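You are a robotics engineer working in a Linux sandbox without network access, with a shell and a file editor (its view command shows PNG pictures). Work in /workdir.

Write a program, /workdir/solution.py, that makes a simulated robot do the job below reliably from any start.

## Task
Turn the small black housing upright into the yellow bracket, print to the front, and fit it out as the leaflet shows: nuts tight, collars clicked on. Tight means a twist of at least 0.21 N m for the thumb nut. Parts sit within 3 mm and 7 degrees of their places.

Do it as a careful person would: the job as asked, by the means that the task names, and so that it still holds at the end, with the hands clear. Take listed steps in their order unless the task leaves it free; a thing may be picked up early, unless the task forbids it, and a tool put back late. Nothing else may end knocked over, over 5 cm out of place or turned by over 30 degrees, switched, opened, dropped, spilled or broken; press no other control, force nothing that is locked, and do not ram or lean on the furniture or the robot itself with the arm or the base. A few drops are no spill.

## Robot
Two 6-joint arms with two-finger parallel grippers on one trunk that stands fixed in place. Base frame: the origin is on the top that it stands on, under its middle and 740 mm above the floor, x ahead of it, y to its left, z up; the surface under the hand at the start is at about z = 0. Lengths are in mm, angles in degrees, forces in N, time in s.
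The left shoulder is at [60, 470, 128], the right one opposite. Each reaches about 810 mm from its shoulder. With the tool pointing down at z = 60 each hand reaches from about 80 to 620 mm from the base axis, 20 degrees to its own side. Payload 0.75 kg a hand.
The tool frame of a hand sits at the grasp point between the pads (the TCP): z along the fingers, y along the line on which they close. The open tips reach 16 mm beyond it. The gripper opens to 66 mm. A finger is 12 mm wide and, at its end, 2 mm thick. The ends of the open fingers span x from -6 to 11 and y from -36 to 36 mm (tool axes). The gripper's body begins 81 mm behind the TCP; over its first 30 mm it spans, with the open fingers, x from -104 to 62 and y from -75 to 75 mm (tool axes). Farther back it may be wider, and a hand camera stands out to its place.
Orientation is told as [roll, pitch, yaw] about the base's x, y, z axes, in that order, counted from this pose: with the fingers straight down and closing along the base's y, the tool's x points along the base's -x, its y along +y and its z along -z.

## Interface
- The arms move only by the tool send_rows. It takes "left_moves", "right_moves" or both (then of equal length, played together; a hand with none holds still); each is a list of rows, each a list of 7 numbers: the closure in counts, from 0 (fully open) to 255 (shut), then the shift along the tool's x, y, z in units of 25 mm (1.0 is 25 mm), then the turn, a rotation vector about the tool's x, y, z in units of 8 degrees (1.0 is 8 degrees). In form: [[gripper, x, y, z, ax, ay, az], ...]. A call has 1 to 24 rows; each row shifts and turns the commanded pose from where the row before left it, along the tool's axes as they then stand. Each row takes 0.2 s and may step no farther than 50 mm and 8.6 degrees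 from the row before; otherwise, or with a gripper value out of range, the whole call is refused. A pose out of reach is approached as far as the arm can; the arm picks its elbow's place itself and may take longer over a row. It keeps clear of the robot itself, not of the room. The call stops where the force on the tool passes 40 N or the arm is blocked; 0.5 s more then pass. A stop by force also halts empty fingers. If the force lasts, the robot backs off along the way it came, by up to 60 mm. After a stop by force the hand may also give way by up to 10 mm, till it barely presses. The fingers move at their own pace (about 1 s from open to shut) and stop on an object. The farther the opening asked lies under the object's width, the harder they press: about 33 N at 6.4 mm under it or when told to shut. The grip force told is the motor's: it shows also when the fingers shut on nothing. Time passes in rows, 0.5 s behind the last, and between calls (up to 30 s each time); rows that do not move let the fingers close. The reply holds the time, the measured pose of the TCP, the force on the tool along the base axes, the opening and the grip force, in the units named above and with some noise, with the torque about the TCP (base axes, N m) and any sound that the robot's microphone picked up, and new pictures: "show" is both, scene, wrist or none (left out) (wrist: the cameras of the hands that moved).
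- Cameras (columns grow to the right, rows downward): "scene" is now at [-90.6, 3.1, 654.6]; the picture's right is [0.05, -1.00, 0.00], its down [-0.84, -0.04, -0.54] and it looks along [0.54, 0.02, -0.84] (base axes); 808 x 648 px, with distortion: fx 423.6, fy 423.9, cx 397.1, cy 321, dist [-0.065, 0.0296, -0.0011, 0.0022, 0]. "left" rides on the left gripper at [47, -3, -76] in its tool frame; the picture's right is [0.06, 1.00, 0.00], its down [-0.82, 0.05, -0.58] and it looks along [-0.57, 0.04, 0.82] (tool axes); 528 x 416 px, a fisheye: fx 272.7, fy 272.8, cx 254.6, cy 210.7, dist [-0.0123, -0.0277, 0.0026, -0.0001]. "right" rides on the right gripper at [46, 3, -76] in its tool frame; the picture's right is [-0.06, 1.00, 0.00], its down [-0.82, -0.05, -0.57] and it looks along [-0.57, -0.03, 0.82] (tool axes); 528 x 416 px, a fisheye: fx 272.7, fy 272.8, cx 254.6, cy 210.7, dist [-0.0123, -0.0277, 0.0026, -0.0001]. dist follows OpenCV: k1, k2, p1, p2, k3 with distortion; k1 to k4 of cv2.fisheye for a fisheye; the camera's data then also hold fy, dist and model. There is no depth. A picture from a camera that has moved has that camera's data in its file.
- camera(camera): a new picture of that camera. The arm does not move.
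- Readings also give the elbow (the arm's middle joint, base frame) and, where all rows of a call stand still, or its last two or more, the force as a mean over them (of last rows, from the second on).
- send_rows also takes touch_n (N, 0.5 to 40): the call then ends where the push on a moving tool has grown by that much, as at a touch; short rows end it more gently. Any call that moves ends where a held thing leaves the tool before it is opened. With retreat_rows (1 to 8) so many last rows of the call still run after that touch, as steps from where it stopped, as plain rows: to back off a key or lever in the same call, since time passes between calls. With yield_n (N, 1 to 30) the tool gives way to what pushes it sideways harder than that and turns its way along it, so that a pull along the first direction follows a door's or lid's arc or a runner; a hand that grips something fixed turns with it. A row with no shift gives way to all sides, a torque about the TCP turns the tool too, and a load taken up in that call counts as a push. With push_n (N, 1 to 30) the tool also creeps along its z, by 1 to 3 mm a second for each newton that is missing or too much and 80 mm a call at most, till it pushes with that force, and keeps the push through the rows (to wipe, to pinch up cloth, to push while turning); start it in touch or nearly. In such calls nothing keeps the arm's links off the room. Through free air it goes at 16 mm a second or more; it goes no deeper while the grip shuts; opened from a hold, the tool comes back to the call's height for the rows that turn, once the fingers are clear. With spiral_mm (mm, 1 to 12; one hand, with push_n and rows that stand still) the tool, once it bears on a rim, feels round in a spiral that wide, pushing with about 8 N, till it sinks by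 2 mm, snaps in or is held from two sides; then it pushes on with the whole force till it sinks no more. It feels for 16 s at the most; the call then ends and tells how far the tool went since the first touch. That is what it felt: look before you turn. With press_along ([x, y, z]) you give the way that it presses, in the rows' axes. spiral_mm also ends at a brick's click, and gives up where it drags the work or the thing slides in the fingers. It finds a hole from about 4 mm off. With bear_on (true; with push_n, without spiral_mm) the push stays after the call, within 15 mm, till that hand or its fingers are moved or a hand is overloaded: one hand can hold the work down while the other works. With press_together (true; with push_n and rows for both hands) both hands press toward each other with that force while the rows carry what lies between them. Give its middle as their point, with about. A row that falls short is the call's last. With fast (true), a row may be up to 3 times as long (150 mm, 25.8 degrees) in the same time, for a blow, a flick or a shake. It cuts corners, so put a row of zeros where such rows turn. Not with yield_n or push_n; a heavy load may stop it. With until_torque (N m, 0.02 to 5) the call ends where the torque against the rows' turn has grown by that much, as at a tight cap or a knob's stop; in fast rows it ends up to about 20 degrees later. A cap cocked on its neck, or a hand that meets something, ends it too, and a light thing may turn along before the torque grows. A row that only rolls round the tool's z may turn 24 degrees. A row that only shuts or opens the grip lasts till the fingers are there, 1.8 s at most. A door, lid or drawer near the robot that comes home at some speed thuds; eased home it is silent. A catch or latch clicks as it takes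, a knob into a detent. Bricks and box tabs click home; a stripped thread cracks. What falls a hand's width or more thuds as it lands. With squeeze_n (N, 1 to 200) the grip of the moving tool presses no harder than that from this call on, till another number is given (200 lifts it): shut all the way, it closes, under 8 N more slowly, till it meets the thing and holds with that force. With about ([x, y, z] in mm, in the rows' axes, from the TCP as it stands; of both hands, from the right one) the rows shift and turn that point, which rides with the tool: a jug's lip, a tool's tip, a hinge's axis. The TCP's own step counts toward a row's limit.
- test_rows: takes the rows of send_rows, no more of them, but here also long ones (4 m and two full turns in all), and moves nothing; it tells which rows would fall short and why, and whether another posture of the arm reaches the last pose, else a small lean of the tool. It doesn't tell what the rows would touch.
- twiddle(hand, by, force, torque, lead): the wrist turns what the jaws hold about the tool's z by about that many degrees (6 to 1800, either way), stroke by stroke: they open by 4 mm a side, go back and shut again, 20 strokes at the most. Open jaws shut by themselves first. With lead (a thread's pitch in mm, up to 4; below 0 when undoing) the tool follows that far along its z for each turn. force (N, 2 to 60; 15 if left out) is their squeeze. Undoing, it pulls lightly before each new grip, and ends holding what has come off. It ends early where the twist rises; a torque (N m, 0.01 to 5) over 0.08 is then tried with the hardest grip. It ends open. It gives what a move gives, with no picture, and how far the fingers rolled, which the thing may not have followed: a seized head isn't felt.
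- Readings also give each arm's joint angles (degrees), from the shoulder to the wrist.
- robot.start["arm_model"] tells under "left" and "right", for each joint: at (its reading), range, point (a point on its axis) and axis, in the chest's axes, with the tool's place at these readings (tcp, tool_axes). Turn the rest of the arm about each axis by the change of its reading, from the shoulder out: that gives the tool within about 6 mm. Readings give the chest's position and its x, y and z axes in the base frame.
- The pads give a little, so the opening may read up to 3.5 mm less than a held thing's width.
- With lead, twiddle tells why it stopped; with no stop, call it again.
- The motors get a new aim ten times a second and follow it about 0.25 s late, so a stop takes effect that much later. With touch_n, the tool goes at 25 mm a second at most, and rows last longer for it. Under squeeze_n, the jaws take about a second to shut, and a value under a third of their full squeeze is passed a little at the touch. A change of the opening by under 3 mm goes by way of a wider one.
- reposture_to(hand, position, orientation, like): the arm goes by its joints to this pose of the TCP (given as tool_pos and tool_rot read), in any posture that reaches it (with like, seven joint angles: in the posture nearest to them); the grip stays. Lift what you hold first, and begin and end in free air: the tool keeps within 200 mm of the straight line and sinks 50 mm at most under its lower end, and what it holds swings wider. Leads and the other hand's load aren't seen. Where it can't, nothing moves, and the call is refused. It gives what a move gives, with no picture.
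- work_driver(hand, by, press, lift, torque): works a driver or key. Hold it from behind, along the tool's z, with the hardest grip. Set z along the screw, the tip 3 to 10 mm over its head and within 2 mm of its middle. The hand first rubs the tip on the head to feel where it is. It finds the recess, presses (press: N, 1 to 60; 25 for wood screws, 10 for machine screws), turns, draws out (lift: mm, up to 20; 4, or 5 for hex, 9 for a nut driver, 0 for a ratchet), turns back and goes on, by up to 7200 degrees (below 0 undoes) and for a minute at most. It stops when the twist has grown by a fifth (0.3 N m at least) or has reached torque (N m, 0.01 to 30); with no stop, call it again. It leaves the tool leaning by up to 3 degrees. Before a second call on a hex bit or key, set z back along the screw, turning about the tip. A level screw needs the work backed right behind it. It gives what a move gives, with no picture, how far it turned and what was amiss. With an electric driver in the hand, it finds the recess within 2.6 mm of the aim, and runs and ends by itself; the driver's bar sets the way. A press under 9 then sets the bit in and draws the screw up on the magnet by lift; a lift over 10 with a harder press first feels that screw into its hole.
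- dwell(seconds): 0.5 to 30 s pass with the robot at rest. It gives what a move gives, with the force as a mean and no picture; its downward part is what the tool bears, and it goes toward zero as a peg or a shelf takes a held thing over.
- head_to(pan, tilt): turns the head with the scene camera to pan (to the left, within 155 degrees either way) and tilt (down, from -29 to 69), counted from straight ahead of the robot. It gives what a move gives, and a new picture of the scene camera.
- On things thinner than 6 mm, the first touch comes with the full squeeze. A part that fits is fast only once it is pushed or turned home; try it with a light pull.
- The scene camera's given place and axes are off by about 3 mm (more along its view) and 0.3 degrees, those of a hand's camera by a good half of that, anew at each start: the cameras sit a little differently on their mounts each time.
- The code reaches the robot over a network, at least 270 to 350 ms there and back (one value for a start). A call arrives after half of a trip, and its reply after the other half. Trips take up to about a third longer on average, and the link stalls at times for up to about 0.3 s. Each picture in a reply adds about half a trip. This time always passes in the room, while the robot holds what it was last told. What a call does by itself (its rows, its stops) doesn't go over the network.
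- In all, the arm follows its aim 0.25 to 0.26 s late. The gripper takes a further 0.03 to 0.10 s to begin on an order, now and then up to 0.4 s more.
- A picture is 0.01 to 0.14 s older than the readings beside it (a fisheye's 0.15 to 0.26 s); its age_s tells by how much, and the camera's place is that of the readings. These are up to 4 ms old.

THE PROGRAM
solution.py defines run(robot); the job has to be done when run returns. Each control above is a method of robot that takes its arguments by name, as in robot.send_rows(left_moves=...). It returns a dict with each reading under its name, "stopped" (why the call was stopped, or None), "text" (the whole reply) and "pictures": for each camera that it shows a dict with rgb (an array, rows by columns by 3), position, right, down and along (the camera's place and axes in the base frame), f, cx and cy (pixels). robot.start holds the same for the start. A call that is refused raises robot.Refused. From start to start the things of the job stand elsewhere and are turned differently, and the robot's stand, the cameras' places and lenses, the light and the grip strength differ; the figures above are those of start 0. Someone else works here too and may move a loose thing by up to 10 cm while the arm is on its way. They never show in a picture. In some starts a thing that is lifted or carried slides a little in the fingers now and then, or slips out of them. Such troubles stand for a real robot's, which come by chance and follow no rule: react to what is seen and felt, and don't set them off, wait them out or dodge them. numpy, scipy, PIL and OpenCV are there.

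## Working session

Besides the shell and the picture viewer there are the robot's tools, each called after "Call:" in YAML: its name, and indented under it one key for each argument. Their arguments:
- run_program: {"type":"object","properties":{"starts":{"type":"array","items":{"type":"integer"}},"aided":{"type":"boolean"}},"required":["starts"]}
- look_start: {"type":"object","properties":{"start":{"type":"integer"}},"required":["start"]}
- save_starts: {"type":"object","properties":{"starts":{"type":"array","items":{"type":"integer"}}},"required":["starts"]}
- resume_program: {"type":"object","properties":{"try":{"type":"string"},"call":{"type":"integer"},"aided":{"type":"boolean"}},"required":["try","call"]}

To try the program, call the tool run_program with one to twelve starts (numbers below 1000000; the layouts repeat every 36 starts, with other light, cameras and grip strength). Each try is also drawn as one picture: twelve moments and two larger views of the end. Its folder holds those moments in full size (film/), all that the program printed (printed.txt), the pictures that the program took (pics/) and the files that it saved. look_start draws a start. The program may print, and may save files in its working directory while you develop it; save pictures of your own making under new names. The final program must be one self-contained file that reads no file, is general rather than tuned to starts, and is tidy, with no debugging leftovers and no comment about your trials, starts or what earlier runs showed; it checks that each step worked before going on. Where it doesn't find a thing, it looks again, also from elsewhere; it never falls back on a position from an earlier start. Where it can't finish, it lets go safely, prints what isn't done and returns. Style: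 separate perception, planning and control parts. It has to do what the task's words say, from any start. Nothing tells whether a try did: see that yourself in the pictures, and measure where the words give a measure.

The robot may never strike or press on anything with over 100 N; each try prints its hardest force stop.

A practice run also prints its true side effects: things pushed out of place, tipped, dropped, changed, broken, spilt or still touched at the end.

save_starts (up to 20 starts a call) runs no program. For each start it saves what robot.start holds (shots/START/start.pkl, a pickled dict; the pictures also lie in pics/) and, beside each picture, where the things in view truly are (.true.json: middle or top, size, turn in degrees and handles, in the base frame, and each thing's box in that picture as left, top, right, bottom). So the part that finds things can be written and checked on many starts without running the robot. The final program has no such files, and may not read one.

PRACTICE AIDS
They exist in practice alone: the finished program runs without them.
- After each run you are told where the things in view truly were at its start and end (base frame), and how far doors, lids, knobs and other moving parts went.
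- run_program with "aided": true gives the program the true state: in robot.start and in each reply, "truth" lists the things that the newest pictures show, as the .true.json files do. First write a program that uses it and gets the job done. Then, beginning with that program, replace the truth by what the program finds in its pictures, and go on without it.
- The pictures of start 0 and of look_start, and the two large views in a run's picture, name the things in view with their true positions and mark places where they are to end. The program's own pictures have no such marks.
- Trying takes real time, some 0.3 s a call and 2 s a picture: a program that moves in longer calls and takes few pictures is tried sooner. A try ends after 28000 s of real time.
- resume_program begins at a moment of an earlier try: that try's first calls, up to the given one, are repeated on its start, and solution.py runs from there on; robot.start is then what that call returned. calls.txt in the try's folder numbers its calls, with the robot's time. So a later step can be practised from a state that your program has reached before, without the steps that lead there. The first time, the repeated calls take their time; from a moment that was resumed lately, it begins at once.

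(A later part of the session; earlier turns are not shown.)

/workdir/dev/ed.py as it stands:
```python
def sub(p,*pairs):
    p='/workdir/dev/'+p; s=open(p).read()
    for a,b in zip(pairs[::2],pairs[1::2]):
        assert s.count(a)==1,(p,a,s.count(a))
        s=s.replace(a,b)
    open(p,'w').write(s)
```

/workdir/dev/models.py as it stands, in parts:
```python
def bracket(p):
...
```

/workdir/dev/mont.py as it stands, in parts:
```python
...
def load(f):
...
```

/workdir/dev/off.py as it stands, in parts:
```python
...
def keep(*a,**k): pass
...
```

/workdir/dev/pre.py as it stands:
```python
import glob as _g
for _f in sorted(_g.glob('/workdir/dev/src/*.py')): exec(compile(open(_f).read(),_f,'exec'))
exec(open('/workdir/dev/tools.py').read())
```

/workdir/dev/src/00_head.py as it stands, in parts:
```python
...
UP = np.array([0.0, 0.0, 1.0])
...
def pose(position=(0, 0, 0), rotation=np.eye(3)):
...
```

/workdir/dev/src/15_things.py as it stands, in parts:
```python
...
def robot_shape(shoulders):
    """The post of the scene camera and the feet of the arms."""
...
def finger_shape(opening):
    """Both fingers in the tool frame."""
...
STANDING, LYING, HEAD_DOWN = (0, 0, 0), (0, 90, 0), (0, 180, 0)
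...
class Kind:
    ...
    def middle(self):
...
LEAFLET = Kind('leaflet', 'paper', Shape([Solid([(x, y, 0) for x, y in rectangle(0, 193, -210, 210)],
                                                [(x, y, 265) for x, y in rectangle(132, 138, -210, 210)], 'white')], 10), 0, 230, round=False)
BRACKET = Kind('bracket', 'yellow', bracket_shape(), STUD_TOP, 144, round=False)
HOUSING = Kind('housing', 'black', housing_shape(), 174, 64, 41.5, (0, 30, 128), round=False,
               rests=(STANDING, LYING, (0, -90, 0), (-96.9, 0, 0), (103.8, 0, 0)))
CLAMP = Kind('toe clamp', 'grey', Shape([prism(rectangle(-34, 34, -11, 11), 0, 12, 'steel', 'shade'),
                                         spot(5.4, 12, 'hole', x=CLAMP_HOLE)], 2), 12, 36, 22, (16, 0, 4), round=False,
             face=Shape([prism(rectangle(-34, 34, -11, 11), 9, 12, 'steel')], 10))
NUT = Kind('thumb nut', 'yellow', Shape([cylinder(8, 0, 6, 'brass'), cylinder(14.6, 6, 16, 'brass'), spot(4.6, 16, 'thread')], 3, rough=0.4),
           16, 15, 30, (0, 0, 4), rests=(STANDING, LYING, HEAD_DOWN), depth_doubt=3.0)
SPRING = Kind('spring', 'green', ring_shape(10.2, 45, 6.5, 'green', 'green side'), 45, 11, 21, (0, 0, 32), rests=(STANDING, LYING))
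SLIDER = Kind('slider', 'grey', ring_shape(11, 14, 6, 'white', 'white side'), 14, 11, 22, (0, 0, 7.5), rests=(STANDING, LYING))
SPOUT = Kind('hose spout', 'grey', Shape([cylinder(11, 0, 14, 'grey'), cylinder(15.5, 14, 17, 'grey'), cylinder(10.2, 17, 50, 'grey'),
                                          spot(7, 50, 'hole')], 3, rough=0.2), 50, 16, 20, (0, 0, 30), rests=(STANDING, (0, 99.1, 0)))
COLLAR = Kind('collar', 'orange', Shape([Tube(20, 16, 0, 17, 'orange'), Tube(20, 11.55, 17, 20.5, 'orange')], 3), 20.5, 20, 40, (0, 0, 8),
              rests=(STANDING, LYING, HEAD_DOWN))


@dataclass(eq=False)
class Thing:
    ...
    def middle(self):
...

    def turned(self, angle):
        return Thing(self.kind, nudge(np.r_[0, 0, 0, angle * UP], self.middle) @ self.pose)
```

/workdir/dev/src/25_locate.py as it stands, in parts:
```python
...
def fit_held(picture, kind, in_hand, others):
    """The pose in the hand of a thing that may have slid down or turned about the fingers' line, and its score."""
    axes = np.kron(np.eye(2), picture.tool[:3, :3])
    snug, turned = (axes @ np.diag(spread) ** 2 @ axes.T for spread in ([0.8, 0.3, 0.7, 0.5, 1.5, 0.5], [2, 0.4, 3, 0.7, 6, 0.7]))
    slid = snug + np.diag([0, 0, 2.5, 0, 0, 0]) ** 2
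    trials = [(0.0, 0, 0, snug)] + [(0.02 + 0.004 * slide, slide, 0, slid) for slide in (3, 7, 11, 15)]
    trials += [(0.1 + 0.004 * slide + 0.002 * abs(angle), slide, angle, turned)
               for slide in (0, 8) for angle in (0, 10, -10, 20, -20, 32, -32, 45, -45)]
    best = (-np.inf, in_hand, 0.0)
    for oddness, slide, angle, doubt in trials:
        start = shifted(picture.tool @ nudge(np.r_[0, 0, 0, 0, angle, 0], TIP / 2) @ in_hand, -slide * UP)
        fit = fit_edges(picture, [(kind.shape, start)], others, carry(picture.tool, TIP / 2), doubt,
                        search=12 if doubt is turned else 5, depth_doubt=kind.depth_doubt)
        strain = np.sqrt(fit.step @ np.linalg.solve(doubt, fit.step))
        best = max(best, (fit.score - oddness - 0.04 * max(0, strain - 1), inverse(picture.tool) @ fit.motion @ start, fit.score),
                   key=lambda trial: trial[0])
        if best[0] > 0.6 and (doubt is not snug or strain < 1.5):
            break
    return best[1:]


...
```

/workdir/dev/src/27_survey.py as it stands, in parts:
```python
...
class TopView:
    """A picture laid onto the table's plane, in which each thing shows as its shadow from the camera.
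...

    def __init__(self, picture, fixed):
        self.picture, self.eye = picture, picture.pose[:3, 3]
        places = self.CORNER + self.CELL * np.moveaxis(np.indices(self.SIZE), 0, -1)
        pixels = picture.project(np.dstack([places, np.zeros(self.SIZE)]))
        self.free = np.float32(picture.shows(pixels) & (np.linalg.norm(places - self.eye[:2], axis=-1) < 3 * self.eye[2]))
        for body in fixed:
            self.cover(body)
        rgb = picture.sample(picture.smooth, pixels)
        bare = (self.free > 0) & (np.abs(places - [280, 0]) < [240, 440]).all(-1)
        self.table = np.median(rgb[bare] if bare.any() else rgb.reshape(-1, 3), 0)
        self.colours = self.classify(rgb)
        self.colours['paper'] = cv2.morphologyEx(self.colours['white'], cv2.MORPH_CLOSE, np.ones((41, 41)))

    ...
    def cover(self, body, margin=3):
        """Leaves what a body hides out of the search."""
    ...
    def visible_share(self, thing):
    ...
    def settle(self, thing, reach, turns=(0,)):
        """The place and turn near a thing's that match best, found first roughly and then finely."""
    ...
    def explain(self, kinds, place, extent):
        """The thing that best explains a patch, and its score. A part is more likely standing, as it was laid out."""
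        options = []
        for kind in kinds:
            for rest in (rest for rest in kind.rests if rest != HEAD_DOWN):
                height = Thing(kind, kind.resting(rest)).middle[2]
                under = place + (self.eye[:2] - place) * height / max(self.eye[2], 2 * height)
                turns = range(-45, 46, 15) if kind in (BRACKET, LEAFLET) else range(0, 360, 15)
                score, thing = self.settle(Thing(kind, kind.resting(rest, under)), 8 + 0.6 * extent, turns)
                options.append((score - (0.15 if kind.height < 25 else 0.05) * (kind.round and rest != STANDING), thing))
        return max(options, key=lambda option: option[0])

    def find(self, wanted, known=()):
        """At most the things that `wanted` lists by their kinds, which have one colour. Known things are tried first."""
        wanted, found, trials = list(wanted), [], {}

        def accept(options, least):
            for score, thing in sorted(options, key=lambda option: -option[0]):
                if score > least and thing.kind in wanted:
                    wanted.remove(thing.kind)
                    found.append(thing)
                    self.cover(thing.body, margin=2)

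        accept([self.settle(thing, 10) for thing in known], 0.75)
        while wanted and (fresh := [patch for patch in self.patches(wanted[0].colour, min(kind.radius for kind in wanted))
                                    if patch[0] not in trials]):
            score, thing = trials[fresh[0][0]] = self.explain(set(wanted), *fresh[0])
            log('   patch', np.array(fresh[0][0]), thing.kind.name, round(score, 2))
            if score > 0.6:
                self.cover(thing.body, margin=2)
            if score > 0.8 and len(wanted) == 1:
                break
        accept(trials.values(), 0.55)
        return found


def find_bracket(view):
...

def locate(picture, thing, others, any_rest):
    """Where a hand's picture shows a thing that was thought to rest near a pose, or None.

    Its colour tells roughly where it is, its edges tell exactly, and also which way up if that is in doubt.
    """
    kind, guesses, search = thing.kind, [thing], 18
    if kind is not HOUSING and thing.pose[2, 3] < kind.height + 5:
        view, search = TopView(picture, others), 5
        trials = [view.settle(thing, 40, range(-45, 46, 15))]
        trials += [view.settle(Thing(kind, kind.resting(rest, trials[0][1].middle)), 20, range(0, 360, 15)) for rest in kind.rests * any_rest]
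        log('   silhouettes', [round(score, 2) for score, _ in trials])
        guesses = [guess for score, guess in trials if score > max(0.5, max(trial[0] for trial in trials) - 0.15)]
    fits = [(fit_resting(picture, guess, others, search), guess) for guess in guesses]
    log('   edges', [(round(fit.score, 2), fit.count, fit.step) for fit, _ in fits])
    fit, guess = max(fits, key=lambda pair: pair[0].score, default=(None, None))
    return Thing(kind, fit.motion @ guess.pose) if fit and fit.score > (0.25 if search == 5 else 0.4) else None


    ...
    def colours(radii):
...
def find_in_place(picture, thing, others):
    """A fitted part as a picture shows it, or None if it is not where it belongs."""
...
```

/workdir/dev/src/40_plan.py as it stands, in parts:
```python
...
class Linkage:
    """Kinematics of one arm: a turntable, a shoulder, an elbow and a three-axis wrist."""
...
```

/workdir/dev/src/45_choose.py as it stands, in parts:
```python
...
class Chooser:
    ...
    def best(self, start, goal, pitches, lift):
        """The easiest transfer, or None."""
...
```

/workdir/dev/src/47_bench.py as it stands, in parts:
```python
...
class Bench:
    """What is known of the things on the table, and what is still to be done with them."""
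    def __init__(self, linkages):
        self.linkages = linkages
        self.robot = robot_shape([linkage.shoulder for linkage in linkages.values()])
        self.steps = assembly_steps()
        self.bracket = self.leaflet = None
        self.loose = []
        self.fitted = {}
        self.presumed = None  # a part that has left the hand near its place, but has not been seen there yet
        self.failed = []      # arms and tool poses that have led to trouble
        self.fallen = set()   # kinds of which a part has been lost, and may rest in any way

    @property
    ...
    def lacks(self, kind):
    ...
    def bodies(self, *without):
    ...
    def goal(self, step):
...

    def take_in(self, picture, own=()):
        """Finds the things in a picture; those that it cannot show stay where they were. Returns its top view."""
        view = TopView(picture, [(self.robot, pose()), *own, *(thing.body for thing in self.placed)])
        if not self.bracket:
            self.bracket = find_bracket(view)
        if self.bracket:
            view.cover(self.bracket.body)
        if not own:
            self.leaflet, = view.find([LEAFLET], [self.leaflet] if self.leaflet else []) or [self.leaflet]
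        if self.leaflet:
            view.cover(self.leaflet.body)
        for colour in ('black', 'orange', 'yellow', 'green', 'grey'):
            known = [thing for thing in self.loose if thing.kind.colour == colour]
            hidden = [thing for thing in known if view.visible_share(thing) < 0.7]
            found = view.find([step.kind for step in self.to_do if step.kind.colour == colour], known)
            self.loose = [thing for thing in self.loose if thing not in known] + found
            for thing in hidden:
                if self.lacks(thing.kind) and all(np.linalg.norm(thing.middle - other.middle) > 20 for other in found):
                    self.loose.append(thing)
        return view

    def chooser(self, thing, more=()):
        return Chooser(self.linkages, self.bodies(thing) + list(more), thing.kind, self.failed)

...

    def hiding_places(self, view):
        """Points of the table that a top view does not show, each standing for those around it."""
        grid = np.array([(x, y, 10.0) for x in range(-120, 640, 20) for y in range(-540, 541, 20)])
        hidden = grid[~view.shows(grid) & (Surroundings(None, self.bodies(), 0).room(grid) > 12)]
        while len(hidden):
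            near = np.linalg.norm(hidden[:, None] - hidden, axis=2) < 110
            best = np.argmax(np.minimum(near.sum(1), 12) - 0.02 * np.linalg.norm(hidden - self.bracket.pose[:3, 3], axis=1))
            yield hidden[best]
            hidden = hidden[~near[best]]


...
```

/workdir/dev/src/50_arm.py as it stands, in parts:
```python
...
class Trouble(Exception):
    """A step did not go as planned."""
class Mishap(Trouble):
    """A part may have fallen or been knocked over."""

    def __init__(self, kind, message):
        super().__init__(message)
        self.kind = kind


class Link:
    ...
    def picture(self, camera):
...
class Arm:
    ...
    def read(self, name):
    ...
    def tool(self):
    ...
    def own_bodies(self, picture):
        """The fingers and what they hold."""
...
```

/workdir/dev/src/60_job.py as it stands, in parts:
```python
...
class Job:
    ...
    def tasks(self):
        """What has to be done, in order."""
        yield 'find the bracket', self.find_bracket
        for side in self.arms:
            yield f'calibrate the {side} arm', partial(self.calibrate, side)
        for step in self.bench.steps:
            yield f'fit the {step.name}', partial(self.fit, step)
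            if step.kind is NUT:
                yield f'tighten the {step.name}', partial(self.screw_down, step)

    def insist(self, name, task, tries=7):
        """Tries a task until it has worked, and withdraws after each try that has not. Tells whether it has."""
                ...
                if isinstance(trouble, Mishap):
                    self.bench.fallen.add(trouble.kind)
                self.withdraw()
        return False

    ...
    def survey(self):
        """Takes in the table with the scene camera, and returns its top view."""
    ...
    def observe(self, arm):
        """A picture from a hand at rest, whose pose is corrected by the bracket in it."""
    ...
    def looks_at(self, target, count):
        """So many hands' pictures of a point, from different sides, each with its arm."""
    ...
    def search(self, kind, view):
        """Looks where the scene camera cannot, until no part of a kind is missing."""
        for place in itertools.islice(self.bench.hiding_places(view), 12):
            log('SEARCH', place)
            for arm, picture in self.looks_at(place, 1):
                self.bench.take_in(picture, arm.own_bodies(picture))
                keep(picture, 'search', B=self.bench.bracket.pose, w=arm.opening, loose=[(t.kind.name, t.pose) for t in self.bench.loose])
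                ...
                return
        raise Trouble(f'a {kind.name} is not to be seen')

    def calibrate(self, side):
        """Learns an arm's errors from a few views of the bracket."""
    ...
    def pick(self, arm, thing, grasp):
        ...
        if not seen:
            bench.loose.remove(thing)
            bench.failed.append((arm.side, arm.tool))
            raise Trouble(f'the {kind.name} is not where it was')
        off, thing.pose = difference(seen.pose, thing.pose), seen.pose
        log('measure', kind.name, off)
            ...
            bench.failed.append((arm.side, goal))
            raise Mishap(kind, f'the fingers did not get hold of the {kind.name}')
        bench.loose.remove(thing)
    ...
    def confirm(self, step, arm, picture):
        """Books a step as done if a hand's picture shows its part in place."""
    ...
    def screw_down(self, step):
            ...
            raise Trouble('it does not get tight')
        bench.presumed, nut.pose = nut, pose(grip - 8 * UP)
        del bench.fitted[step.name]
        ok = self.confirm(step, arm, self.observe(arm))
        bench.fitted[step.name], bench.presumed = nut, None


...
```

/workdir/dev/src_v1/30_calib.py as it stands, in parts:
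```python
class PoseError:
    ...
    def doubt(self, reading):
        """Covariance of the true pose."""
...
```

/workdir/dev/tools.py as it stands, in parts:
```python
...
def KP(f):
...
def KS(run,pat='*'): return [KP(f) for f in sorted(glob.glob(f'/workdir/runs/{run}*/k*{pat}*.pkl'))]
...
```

```bash
cd /workdir/dev; python3 - <<'E'
from ed import sub
sub('src/25_locate.py',"""        if best[0] > 0.6 and (doubt is not snug or strain < 1.5):
            break
""","","""    for oddness, slide, angle, doubt in trials:
""","""    for oddness, slide, angle, doubt in trials:
        if best[0] > (0.6 if doubt is turned else 0.82):
            break
""","(0.02 + 0.004 * slide, slide, 0, slid)","(0.03 + 0.004 * slide, slide, 0, slid)")
E
grep -n -E "SURVEY|patch" /workdir/runs/024_start36/log.txt | cut -c1-330 | head -70; cat t31.py
```

```text
2:[1]    patch [313.4  44.3] bracket 0.96
3:[1]    patch [620.   25.5] leaflet 0.83
4:[1]    patch [349.4 340.7] housing 0.95
5:[1]    patch [ 307.7 -352.8] collar 0.92
6:[1]    patch [ 357.8 -152.6] collar 0.9
7:[1]    patch [ 279.2 -266.1] thumb nut 0.91
8:[1]    patch [ 188.4 -234. ] thumb nut 0.91
9:[1]    patch [493.4 181.8] spring 0.82
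10:[1]    patch [408.9  57.9] toe clamp 0.92
11:[1]    patch [490.5  88.3] hose spout 0.85
12:[1]    patch [ 537.6 -297.8] toe clamp 0.76
13:[1]    patch [ 195.8 -133.1] hose spout 0.93
14:[1]    patch [201.5 162. ] slider 0.76
15:[4]    patch [309.1  50.9] bracket 0.96
16:[4] SURVEY ousing[347. 331.]L collar[ 296. -338.] collar[ 347. -143.] mb nut[ 269. -254.] mb nut[ 181. -222.] spring[474. 183.]  spout[ 182. -121.]  clamp[397.  63.]  clamp[ 528. -282.]  spout[467.  92.] slider[194. 166.] [519.5  42. ]
28:[31] SURVEY ousing[347. 331.]L collar[ 296. -338.] collar[ 345. -143.] mb nut[ 269. -254.] mb nut[ 181. -222.] spring[474. 183.]  spout[ 182. -121.]  clamp[397.  63.]  clamp[ 528. -282.]  spout[466.  92.] slider[194. 166.] [519.5  40.5]
81:[85]    patch [494.4  94.2] hose spout 0.71
82:[85]    patch [412.4  53.2] toe clamp 0.48
83:[85] SURVEY collar[ 296. -338.] collar[ 345. -143.] mb nut[ 269. -254.] mb nut[ 179. -222.] spring[474. 183.]  spout[ 182. -121.]  clamp[ 528. -282.] slider[196. 166.]  spout[464.  91.]  clamp[397.  63.] [519.5  40.5]
118:[118]    patch [494.3  94.2] slider 0.74
119:[118]    patch [412.3  53.2] slider 0.59
120:[118]    patch [198.3 168.1] slider 0.74
121:[118]    patch [476.1  82. ] slider 0.33
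122:[118] SURVEY collar[ 296. -338.] collar[ 345. -143.] mb nut[ 269. -254.] mb nut[ 181. -222.] spring[474. 183.]  spout[ 182. -121.] slider[195. 166.]  spout[464.  91.]  clamp[397.  63.] [519.5  40.5]
169:[172]    patch [494.3  94.2] slider 0.74
170:[172]    patch [198.3 168.1] slider 0.74
171:[172]    patch [476.1  82. ] slider 0.34
172:[172] SURVEY collar[ 296. -338.] collar[ 347. -143.] mb nut[ 269. -254.] mb nut[ 181. -222.] spring[474. 183.]  spout[ 182. -121.] slider[491.  95.]  spout[464.  91.] [519.5  40.5]
204:[194]    patch [494.3  94.1] slider 0.74
205:[194]    patch [198.3 168.1] slider 0.74
206:[194]    patch [477.4  82.6] slider 0.38
207:[194] SURVEY collar[ 296. -338.] collar[ 345. -143.] mb nut[ 268. -253.] mb nut[ 181. -222.] spring[474. 183.]  spout[ 182. -121.] slider[195. 166.]  spout[464.  91.] [519.5  40.5]
239:[216]    patch [494.4  94.1] slider 0.73
240:[216]    patch [198.5 168.2] slider 0.73
241:[216]    patch [477.4  82.5] slider 0.38
242:[216] SURVEY collar[ 296. -338.] collar[ 347. -143.] mb nut[ 268. -254.] mb nut[ 179. -222.] spring[474. 183.]  spout[ 182. -121.] slider[493.  96.]  spout[464.  91.] [519.5  40.5]
274:[238]    patch [494.4  94.2] slider 0.74
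275:[238]    patch [198.3 168. ] slider 0.74
276:[238]    patch [477.4  82.6] slider 0.39
277:[238] SURVEY collar[ 296. -338.] collar[ 345. -143.] mb nut[ 268. -254.] mb nut[ 181. -222.] spring[474. 183.]  spout[ 182. -121.] slider[195. 166.]  spout[464.  91.] [519.5  40.5]
309:[260]    patch [494.3  94.1] slider 0.73
310:[260]    patch [198.3 168.2] slider 0.73
311:[260]    patch [477.4  82.6] slider 0.39
312:[260] SURVEY collar[ 296. -338.] collar[ 347. -143.] mb nut[ 268. -253.] mb nut[ 181. -222.] spring[474. 183.]  spout[ 182. -121.] slider[493.  96.]  spout[464.  91.] [519.5  40.5]
344:[282]    patch [494.3  94.1] slider 0.73
345:[282]    patch [198.3 168. ] slider 0.74
346:[282]    patch [477.4  82.6] slider 0.39
347:[282] SURVEY collar[ 296. -338.] collar[ 345. -143.] mb nut[ 268. -253.] mb nut[ 181. -222.] spring[474. 183.]  spout[ 182. -121.] slider[195. 166.]  spout[464.  91.] [519.5  40.5]
379:[304]    patch [494.4  94.1] hose spout 0.72
380:[304] SURVEY collar[ 296. -338.] collar[ 347. -143.] mb nut[ 268. -253.] mb nut[ 181. -222.] spring[474. 183.]  spout[ 182. -121.] slider[195. 166.]  spout[464.  91.] [519.5  40.5]
exec(open('/workdir/dev/pre.py').read())
LOG=[]
def log(*a): LOG.append(a)
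s0=pickle.load(open('/workdir/shots/0/start.pkl','rb'))
L={h:Linkage(s0['arm_model'][h],np.array(s0['chest position'])) for h in('left','right')}
def arms(p):
    out=[(robot_shape([l.shoulder for l in L.values()]),pose())]
    if hasattr(p,'last'):
        for h in L:
            T=toolpose(p.last,h); _,sh,el,wr=L[h].posture(T).points[:4]
            out+=[(finger_shape(66),T),(Shape([prism(rectangle(-104,62,-75,75),-130,-76,'black'),prism(rectangle(-45,45,-45,45),-230,-130,'black')],50),T)]
            for a,b in((sh,el),(el,wr)):
                c=np.array(list(itertools.product((-45,45),repeat=3))); out.append((Shape([Solid(a+c,b+c,'black')],500),pose()))
    return out
def survey(p):
    correct_scene_camera(p,[l.shoulder for l in L.values()])
    v=TopView(p,arms(p)); out=[]; T=[time.time()]
    for w in ([BRACKET],[LEAFLET],[HOUSING],[COLLAR]*2,[NUT]*2,[SPRING],[CLAMP,CLAMP,SPOUT,SPOUT,SLIDER]):
        if w[0] is COLLAR: v.free0=v.free.copy()
        out+=v.find(w); T.append(time.time())
    return v,out,np.diff(T)
def show(v,out):
    im=cv2.cvtColor(np.uint8(255*np.maximum.reduce([v.colours[k] for k in('grey','orange','green','yellow','black')])*(.4+.6*v.free0)),8)
    for t in out:
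        for o in v.shadow(t.body): cv2.polylines(im,[cv2.convexHull(np.int32(o*16))],True,(0,0,255),1,8,4)
    return im[::-1,::-1]
if __name__=='__main__':
  ims=[]; S={}; E=[]
  for f in sys.argv[1:]:
    LOG.clear()
    p=SP(int(f)) if f.isdigit() else KP(sorted(glob.glob(f'/workdir/runs/{f}/k*scene.pkl'))[0]); v,out,T=survey(p)
    tr=[t for t in map(truth_thing,p.truth) if t]; msg=[]
    for a in LOG: S.setdefault(a[2],[]).append(a[3])
    for t in out:
        if t.kind in(BRACKET,LEAFLET): continue
        o=min([o for o in tr if o.kind is t.kind] or [t],key=lambda o:np.linalg.norm(o.middle-t.middle))
        d=np.linalg.norm(t.middle-o.middle); a=angle_between(t.pose[:3,2],o.pose[:3,2]) if t.kind.round else np.linalg.norm(turn_vector(t.pose[:3,:3]@o.pose[:3,:3].T))
        if d>22 or a>6 or o is t: msg.append(f'BAD {t.kind.name} {t.middle.round()} d{d:.0f} a{a:.0f} vis{v.visible_share(t):.1f}')
    v.free=v.free0
    pr=[(t.middle[:2],o.middle[:2]) for t in out for o in tr if t.kind is o.kind and np.linalg.norm(t.middle-o.middle)<25]
    a=np.array([x[0]@[1,1j] for x in pr]); b=np.array([x[1]@[1,1j] for x in pr]); A=np.c_[a-250,np.ones(len(a))]; c=np.linalg.lstsq(A,b-a,rcond=None)[0]
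    E.append([c[0].real*100,np.degrees(c[0].imag),c[1].real,c[1].imag,np.abs(A@c-b+a).max(),np.abs(b-a).max()])
    for o in tr:
        if not any(t.kind is o.kind and np.linalg.norm(t.middle-o.middle)<22 for t in out): msg.append(f'MISS {o.kind.name} {o.middle.round()} vis{v.visible_share(o):.1f}')
    if sum(t.kind in(BRACKET,LEAFLET) for t in out)<2: msg.append('NO FIXTURE')
    if msg: print(f,round(T.sum(),1),msg); ims.append(show(v,out))
  print({k:np.percentile(x,[0,10,50]).round(2) for k,x in S.items()})
  if ims: mont(ims[:6],3,'v.jpg',.8)
  print('scale% rot dx dy resid max',np.std(E,0),np.mean(E,0),np.abs(E).max(0))
```

```bash
cd /workdir/dev; cat > t40.py <<'E'
exec(open('pre.py').read())
def log(*a): print(*a)
p=KP('/workdir/runs/024_start36/k0172_scene.pkl')
s0=pickle.load(open('/workdir/shots/0/start.pkl','rb'))
L={h:Linkage(s0['arm_model'][h],np.array(s0['chest position'])) for h in('left','right')}
v=TopView(p,[(robot_shape([l.shoulder for l in L.values()]),pose()),(BRACKET.shape,p.B),(HOUSING.shape,p.B@pose(12*UP))])
v.find([LEAFLET])
im=cv2.cvtColor(np.uint8(255*v.colours['grey']*(.4+.6*v.free)+40*(1-v.free)),8)[::-1,::-1]
a=cv2.resize(p.rgb[60:420,150:630,::-1],None,fx=2,fy=2,interpolation=cv2.INTER_CUBIC)
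b=cv2.resize(im[60:420,160:640],None,fx=2,fy=2)
cv2.imwrite('v.jpg',np.hstack([a,b]))
E
python3 t40.py
```

```text
   patch [622.65  45.01] leaflet 0.89
```

View /workdir/dev/v.jpg

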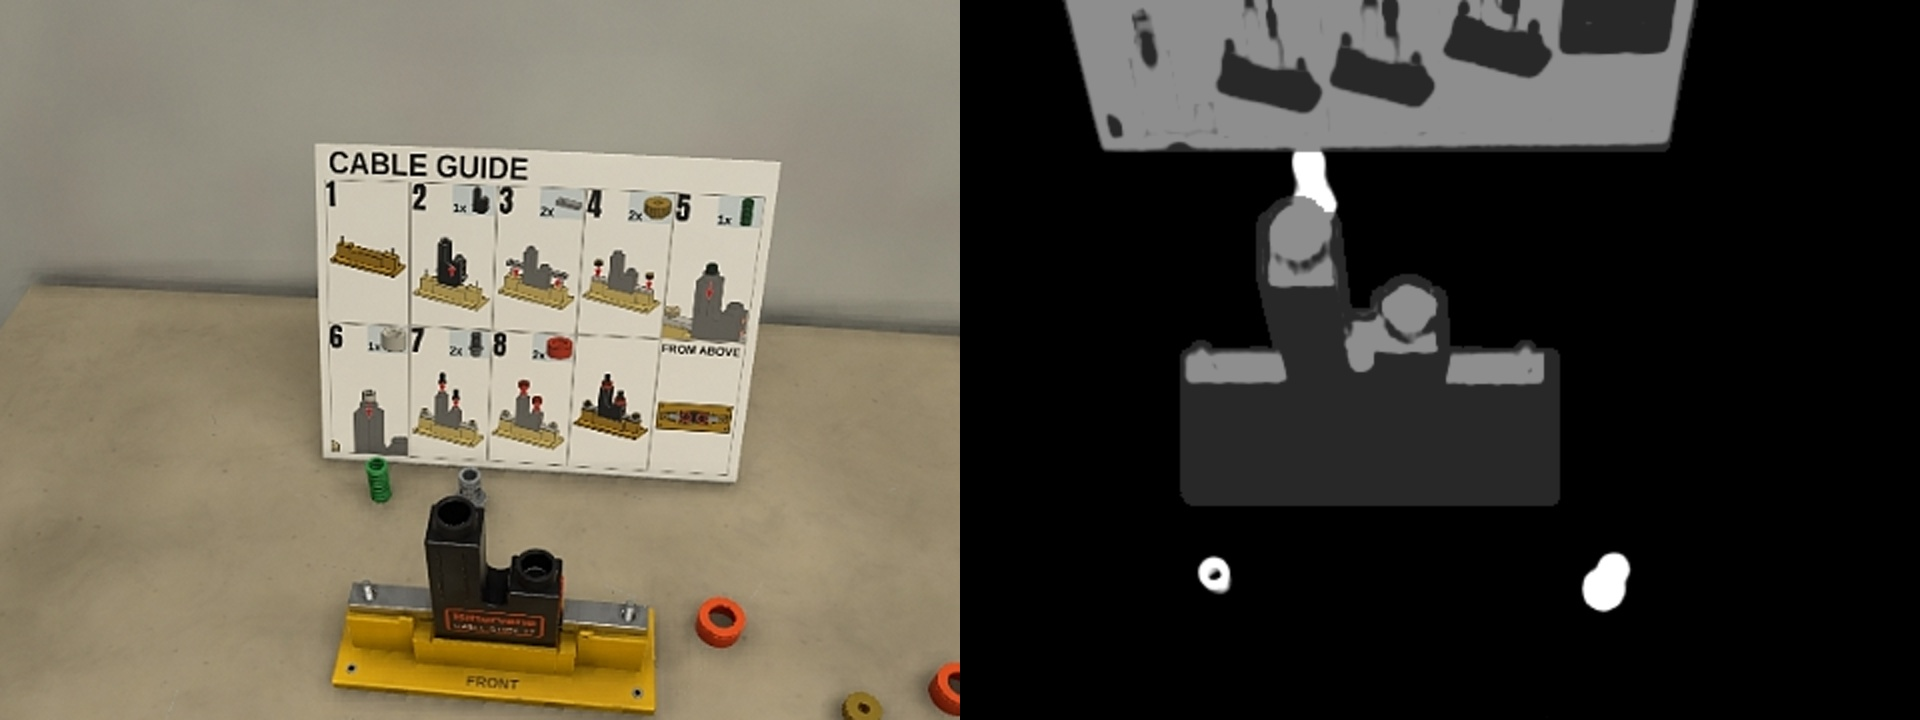

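```bash
cd /workdir/dev; python3 - <<'E'
from ed import sub
sub('src/27_survey.py',
"""    def __init__(self, picture, fixed):
        self.picture, self.eye = picture, picture.pose[:3, 3]
""","""    def __init__(self, picture, fixed, disproved=()):
        self.picture, self.eye, self.disproved = picture, picture.pose[:3, 3], disproved
""",
"""                options.append((score - (0.15 if kind.height < 25 else 0.05) * (kind.round and rest != STANDING), thing))
""","""                score -= (0.15 if kind.height < 25 else 0.05) * (kind.round and rest != STANDING)
                options.append((score - 0.25 * sum(thing.resembles(other) for other in self.disproved), thing))
""",
"accept([self.settle(thing, 10) for thing in known], 0.75)","accept([self.settle(thing, 10) for thing in known], 0.65)")
sub('src/15_things.py',"""    def turned(self, angle):""","""    def resembles(self, other):
        \"\"\"Whether another is of the same kind, and rests in the same way at about the same place.\"\"\"
        return self.kind is other.kind and np.linalg.norm(self.middle - other.middle) < 15 and self.pose[2, :3] @ other.pose[2, :3] > 0.9

    def turned(self, angle):""")
s=open('src/47_bench.py').read()
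a=s.index('    def take_in'); b=s.index('    def chooser')
s=s[:a]+'''    def take_in(self, picture):
        """Finds the things in a scene picture; those that it cannot show stay where they were. Returns its top view."""
        view = TopView(picture, [(self.robot, pose()), *(thing.body for thing in self.placed)], self.disproved)
        if not self.bracket:
            self.bracket = find_bracket(view)
        if self.bracket:
            view.cover(self.bracket.body)
        self.leaflet, = view.find([LEAFLET], [self.leaflet] if self.leaflet else []) or [self.leaflet]
        if self.leaflet:
            view.cover(self.leaflet.body)
        for colour in ('black', 'orange', 'yellow', 'green', 'grey'):
            known = [thing for thing in self.loose if thing.kind.colour == colour]
            hidden = [thing for thing in known if view.visible_share(thing) < 0.8]
            for thing in hidden:
                view.cover(thing.body)
            found = view.find([step.kind for step in self.to_do if step.kind.colour == colour], [thing for thing in known if thing not in hidden])
            self.loose = [thing for thing in self.loose if thing not in known] + found
            for thing in hidden:
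                self.loose += [thing] * self.lacks(thing.kind)
        return view

    def search_in(self, picture, own):
        """Takes in the missing parts that a hand's picture shows beyond doubt."""
        view = TopView(picture, own)
        for body in self.bodies():
            view.cover(body, margin=4)
        for kind in {step.kind: None for step in self.to_do}:
            for thing in view.find([kind] * self.lacks(kind)):
                seen = locate(picture, thing, self.bodies() + own, kind in self.fallen, least=0.4)
                self.loose += [seen] if seen else []

'''+s[b:]
s=s.replace("""        self.fallen = set()""","""        self.disproved = []   # parts that the scene camera showed, but a hand's camera did not
        self.fallen = set()""")
open('src/47_bench.py','w').write(s)
sub('src/27_survey.py',"def locate(picture, thing, others, any_rest):","def locate(picture, thing, others, any_rest, least=0.25):",
"fit.score > (0.25 if search == 5 else 0.4)","fit.score > (least if search == 5 else 0.4)")
sub('src/60_job.py',"self.bench.take_in(picture, arm.own_bodies(picture))","self.bench.search_in(picture, arm.own_bodies(picture))",
"""            bench.loose.remove(thing)
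            bench.failed.append((arm.side, arm.tool))
""","""            bench.loose.remove(thing)
            bench.disproved.append(thing)
            bench.failed.append((arm.side, arm.tool))
""","""        raise Trouble(f'a {kind.name} is not to be seen')""","""        self.bench.disproved.clear()
        raise Trouble(f'a {kind.name} is not to be seen')""")
E
grep -n -E "SEARCH|SURVEY|TROUBLE" /workdir/runs/024_start62/log.txt | cut -c1-300 | head -20; ls /workdir/runs/024_start62/ | grep search
```

```text
15:[4] SURVEY ousing[109. 273.]L collar[ 343. -318.] collar[ 228. -215.] mb nut[ 169. -207.] mb nut[ 118. -351.] spring[257. -77.]  clamp[ -85. -271.]  spout[274. -26.]  spout[ 251. -321.] slider[300.  66.] [375.    1.9]
27:[31] SURVEY ousing[109. 273.]L collar[ 343. -318.] collar[ 228. -215.] mb nut[ 169. -207.] mb nut[ 118. -351.] spring[257. -77.]  clamp[ -85. -271.]  spout[274. -26.]  spout[ 250. -320.] slider[300.  66.] [375.    3.4]
85:[90] SURVEY collar[ 343. -318.] collar[ 228. -215.] mb nut[ 169. -207.] mb nut[ 118. -351.] spring[257. -77.]  clamp[ -85. -271.]  spout[274. -26.]  spout[ 250. -320.] slider[300.  67.] [375.    1.9]
86:[90] SEARCH [220.   0.  10.]
129:[127] SURVEY collar[ 343. -318.] collar[ 228. -215.] mb nut[ 169. -207.] mb nut[ 118. -351.] spring[257. -77.]  spout[274. -26.]  spout[ 250. -320.] slider[300.  67.] [375.    3.4]
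130:[127] SEARCH [220.   0.  10.]
141:[133] TROUBLE fit the left toe clamp the toe clamp is not where it was
145:[137] SURVEY collar[ 343. -318.] collar[ 228. -215.] mb nut[ 169. -207.] mb nut[ 118. -351.] spring[257. -78.]  spout[274. -26.]  spout[ 250. -320.] slider[301.  67.] [375.    1.9]
146:[137] SEARCH [220.   0.  10.]
156:[144] TROUBLE fit the left toe clamp the toe clamp is not where it was
159:[148] SURVEY collar[ 343. -318.] collar[ 229. -214.] mb nut[ 170. -207.] mb nut[ 118. -351.] spring[257. -78.]  spout[274. -26.]  spout[ 250. -320.] slider[300.  67.] [375.    3.4]
160:[148] SEARCH [220.   0.  10.]
170:[155] TROUBLE fit the left toe clamp the toe clamp is not where it was
172:[159] SURVEY collar[ 343. -318.] collar[ 228. -214.] mb nut[ 170. -207.] mb nut[ 118. -351.] spring[257. -78.]  spout[274. -26.]  spout[ 250. -320.] slider[300.  67.] [375.    1.9]
173:[159] SEARCH [220.   0.  10.]
183:[165] TROUBLE fit the left toe clamp the toe clamp is not where it was
186:[169] SURVEY collar[ 343. -318.] collar[ 228. -215.] mb nut[ 170. -207.] mb nut[ 118. -353.] spring[257. -78.]  spout[274. -26.]  spout[ 250. -320.] slider[300.  67.] [375.    3.4]
187:[169] SEARCH [220.   0.  10.]
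199:[176] TROUBLE fit the left toe clamp the toe clamp is not where it was
202:[180] SURVEY collar[ 343. -318.] collar[ 227. -214.] mb nut[ 170. -207.] mb nut[ 118. -351.] spring[257. -78.]  spout[274. -28.]  spout[ 250. -320.] slider[301.  67.] [375.    1.9]
k0093_search.pkl
k0130_search.pkl
k0140_search.pkl
k0151_search.pkl
k0162_search.pkl
k0172_search.pkl
k0183_search.pkl
k0193_search.pkl
```

```bash
cd /workdir/dev; python3 - <<'E'
from ed import sub
sub('src/47_bench.py',"""        self.fallen = set()   # kinds of which a part has been lost, and may rest in any way
""","""        self.lost = {}        # for a kind, where the last part that went missing was
        self.fallen = set()   # kinds of which a part may have fallen, and so may rest in any way
""","""            for thing in hidden:
                self.loose += [thing] * self.lacks(thing.kind)
""","""            for thing in hidden:
                self.loose += [thing] * self.lacks(thing.kind)
            self.lost.update((thing.kind, thing.middle) for thing in known if not any(map(thing.resembles, self.loose)))
""","""    def hiding_places(self, view):
        \"\"\"Points of the table that a top view does not show, each standing for those around it.\"\"\"
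""","""    def hiding_places(self, view, kind):
        \"\"\"Points of the table that a top view does not show, each standing for those around it; the likeliest first.\"\"\"
        origin = self.lost.get(kind, self.bracket.middle)
""","np.linalg.norm(hidden - self.bracket.pose[:3, 3], axis=1))","np.linalg.norm(hidden - origin, axis=1))",
"""    def chooser(self""","""    def disprove(self, thing):
        self.loose.remove(thing)
        self.disproved.append(thing)
        self.lost[thing.kind] = thing.middle

    def chooser(self""")
sub('src/50_arm.py',"""    def __init__(self, kind, message):
        super().__init__(message)
        self.kind = kind
""","""    def __init__(self, kind, tool, message):
        super().__init__(message)
        self.kind, self.place = kind, tool[:3, 3]
""","raise Mishap(kind, f'the","raise Mishap(kind, self.tool, f'the")
sub('src/60_job.py',"""            bench.loose.remove(thing)
            bench.disproved.append(thing)
""","""            bench.disprove(thing)
""","raise Mishap(kind, f'the","raise Mishap(kind, goal, f'the",
"""                    self.bench.fallen.add(trouble.kind)
""","""                    self.bench.fallen.add(trouble.kind)
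                    self.bench.lost[trouble.kind] = trouble.place
""","self.bench.hiding_places(view)","self.bench.hiding_places(view, kind)",
"""        for step in self.bench.steps:
            yield f'fit""","""        yield 'take stock', self.take_stock
        for step in self.bench.steps:
            yield f'fit""",
"""    def calibrate(self, side):""","""    def take_stock(self):
        \"\"\"Looks for the parts that are hidden from the outset. What is not found is looked for again when it is needed.\"\"\"
        for step in self.bench.steps:
            if self.bench.lacks(step.kind):
                with suppress(Trouble):
                    self.search(step.kind, self.survey())
                return

    def calibrate(self, side):""",
"""        bench.presumed, nut.pose = nut, pose(grip - 8 * UP)
        del bench.fitted[step.name]
        ok = self.confirm(step, arm, self.observe(arm))
        bench.fitted[step.name], bench.presumed = nut, None
""","""        nut.pose = pose(grip - 8 * UP)
        picture = self.observe(arm)
        keep(picture, 'tight', B=bench.bracket.pose, w=arm.opening, thing=nut.pose, kind=nut.kind.name, fitted=[(t.kind.name, t.pose) for t in bench.fitted.values()])
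        log('tight seen', bool(find_in_place(picture, nut, bench.bodies(nut) + arm.own_bodies(picture))))
""")
E
cat > t41.py <<'E'
exec(open('pre.py').read())
def log(*a): print(*a)
s0=pickle.load(open('/workdir/shots/0/start.pkl','rb'))
L={h:Linkage(s0['arm_model'][h],np.array(s0['chest position'])) for h in('left','right')}
for run in ('024_start36','024_start40','024_start57','024_start62'):
    b=Bench(L)
    for p in KS(run,'scene')[:2]:
        if b.bracket is None: b.bracket=Thing(BRACKET,p.B)
        b.take_in(p)
    print(run,*[f'{t.kind.name[-6:]}{t.middle[:2].round()}' for t in b.loose])
    b.fitted['housing']=Thing(HOUSING,b.goal(b.steps[0])); b.loose=[t for t in b.loose if t.kind is not HOUSING]
    if run[-2:]=='62':
        for p in KS(run,'search')[:3]:
            b.search_in(p,[(finger_shape(p.w),p.tool)]); print(len(b.loose))
    v=b.take_in(KS(run,'scene')[-1]); print(*[f'{t.kind.name[-6:]}{t.middle[:2].round()}' for t in b.loose])
    print([x[:2] for x in itertools.islice(b.hiding_places(v,CLAMP),12)])
E
python3 t41.py | grep -v patch; ./b.sh /dev/null
```

```text
024_start36 ousing[348. 332.] collar[ 297. -339.] collar[ 346. -143.] mb nut[ 269. -254.] mb nut[ 180. -222.] spring[473. 182.]  spout[ 182. -121.]  clamp[397.  64.]  clamp[ 526. -282.]  spout[466.  91.] slider[195. 166.]
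collar[ 297. -339.] collar[ 346. -143.] mb nut[ 269. -254.] mb nut[ 180. -222.] spring[473. 182.]  spout[ 182. -121.] slider[195. 166.]  clamp[397.  64.]  spout[466.  91.]
[array([420.,  20.]), array([ -40., -280.]), array([-20., -60.]), array([-80.,  40.]), array([ 380., -160.]), array([-80., 160.]), array([ -80., -160.]), array([ -40., -400.]), array([500., 100.]), array([ 200., -240.]), array([-100.,  300.]), array([ -40., -540.])]
024_start40 ousing[ 93. 254.] collar[ 202. -368.] collar[ 121. -336.] mb nut[  42. -314.] mb nut[ 186. -269.] spring[198. 387.]  spout[ 186. -194.]  clamp[226.  17.]  spout[ 272. -261.]  clamp[  22. -114.] slider[295. 315.]
collar[ 202. -368.] collar[ 121. -336.] mb nut[  42. -314.] mb nut[ 186. -269.] spring[198. 387.]  spout[ 186. -194.]  spout[ 272. -261.] slider[295. 315.]  clamp[226.  17.]
[array([-20., -60.]), array([-20.,  60.]), array([240., -40.]), array([ 420., -240.]), array([ 500., -160.]), array([520., -40.]), array([-100., -140.]), array([440., 220.]), array([ 540., -280.]), array([560.,  80.]), array([ 220., -220.]), array([560., 200.])]
024_start57 ousing[158. 147.] collar[ 468. -312.] collar[ 312. -276.] mb nut[ 233. -335.] mb nut[  53. -349.] spring[-18. 258.]  clamp[ 233. -256.]  spout[148. -33.]  clamp[412. -80.]  spout[389. 156.] slider[342. 294.]
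collar[ 468. -312.] collar[ 312. -276.] mb nut[ 233. -335.] mb nut[  53. -349.] spring[-18. 258.]  spout[148. -33.]  spout[389. 156.] slider[342. 294.]
[array([400., -40.]), array([-20.,  60.]), array([-80., 160.]), array([ 560., -200.]), array([ 320., -120.]), array([420., 160.]), array([-80., -60.]), array([ 340., -300.]), array([ 500., -320.]), array([560., 260.]), array([180., -40.]), array([ 60., -20.])]
024_start62 ousing[110. 274.] collar[ 343. -319.] collar[ 228. -215.] mb nut[ 168. -206.] mb nut[ 117. -352.] spring[257. -78.]  clamp[ -86. -270.]  spout[274. -27.]  spout[ 250. -320.] slider[300.  67.]
9
9
9
collar[ 343. -319.] collar[ 228. -215.] mb nut[ 168. -206.] mb nut[ 117. -352.] spring[257. -78.]  spout[273. -27.]  spout[ 250. -320.] slider[300.  67.]
[array([-120., -160.]), array([-40., -80.]), array([-120.,    0.]), array([220., -60.]), array([-60., 100.]), array([ 460., -220.]), array([ -80., -540.]), array([ 580., -260.]), array([ 600., -140.]), array([580., -20.]), array([580., 100.]), array([480., 240.])]
```

```bash
cd /workdir/dev; python3 - <<'E'
from ed import sub
sub('src/60_job.py',"""        for step in self.bench.steps:
            if self.bench.lacks(step.kind):
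                with suppress(Trouble):
                    self.search(step.kind, self.survey())
                return
""","""        for kind in filter(self.bench.lacks, PARTS):
            with suppress(Trouble):
                self.search(kind, self.survey())
""","""        for place in itertools.islice(self.bench.hiding_places(view, kind), 12):
            log('SEARCH', place)
            for arm, picture in self.looks_at(place, 1):
                self.bench.search_in(picture, arm.own_bodies(picture))
                keep(picture, 'search', B=self.bench.bracket.pose, w=arm.opening, loose=[(t.kind.name, t.pose) for t in self.bench.loose])
            if not self.bench.lacks(kind):
                return
""","""        for place in itertools.islice(self.bench.hiding_places(view, kind), 12):
            if not self.bench.lacks(kind):
                break
            log('SEARCH', place)
            for arm, picture in self.looks_at(place, 1):
                self.bench.search_in(picture, arm.own_bodies(picture))
                keep(picture, 'search', B=self.bench.bracket.pose, w=arm.opening, loose=[(t.kind.name, t.pose) for t in self.bench.loose])
""","""        self.bench.disproved.clear()
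        raise Trouble(f'a {kind.name} is not to be seen')""","""        if self.bench.lacks(kind):
            self.bench.disproved.clear()
            raise Trouble(f'a {kind.name} is not to be seen')""")
sub('src/15_things.py',"""              rests=(STANDING, LYING, HEAD_DOWN))

""","""              rests=(STANDING, LYING, HEAD_DOWN))
PARTS = (HOUSING, CLAMP, NUT, SPRING, SLIDER, SPOUT, COLLAR)

""")
sub('src/47_bench.py',"for kind in {step.kind: None for step in self.to_do}:\n            for thing in view.find([kind] * self.lacks(kind)):","for kind in filter(self.lacks, PARTS):\n            for thing in view.find([kind]):")
E
./b.sh /dev/null
```

```text
(no output)
```

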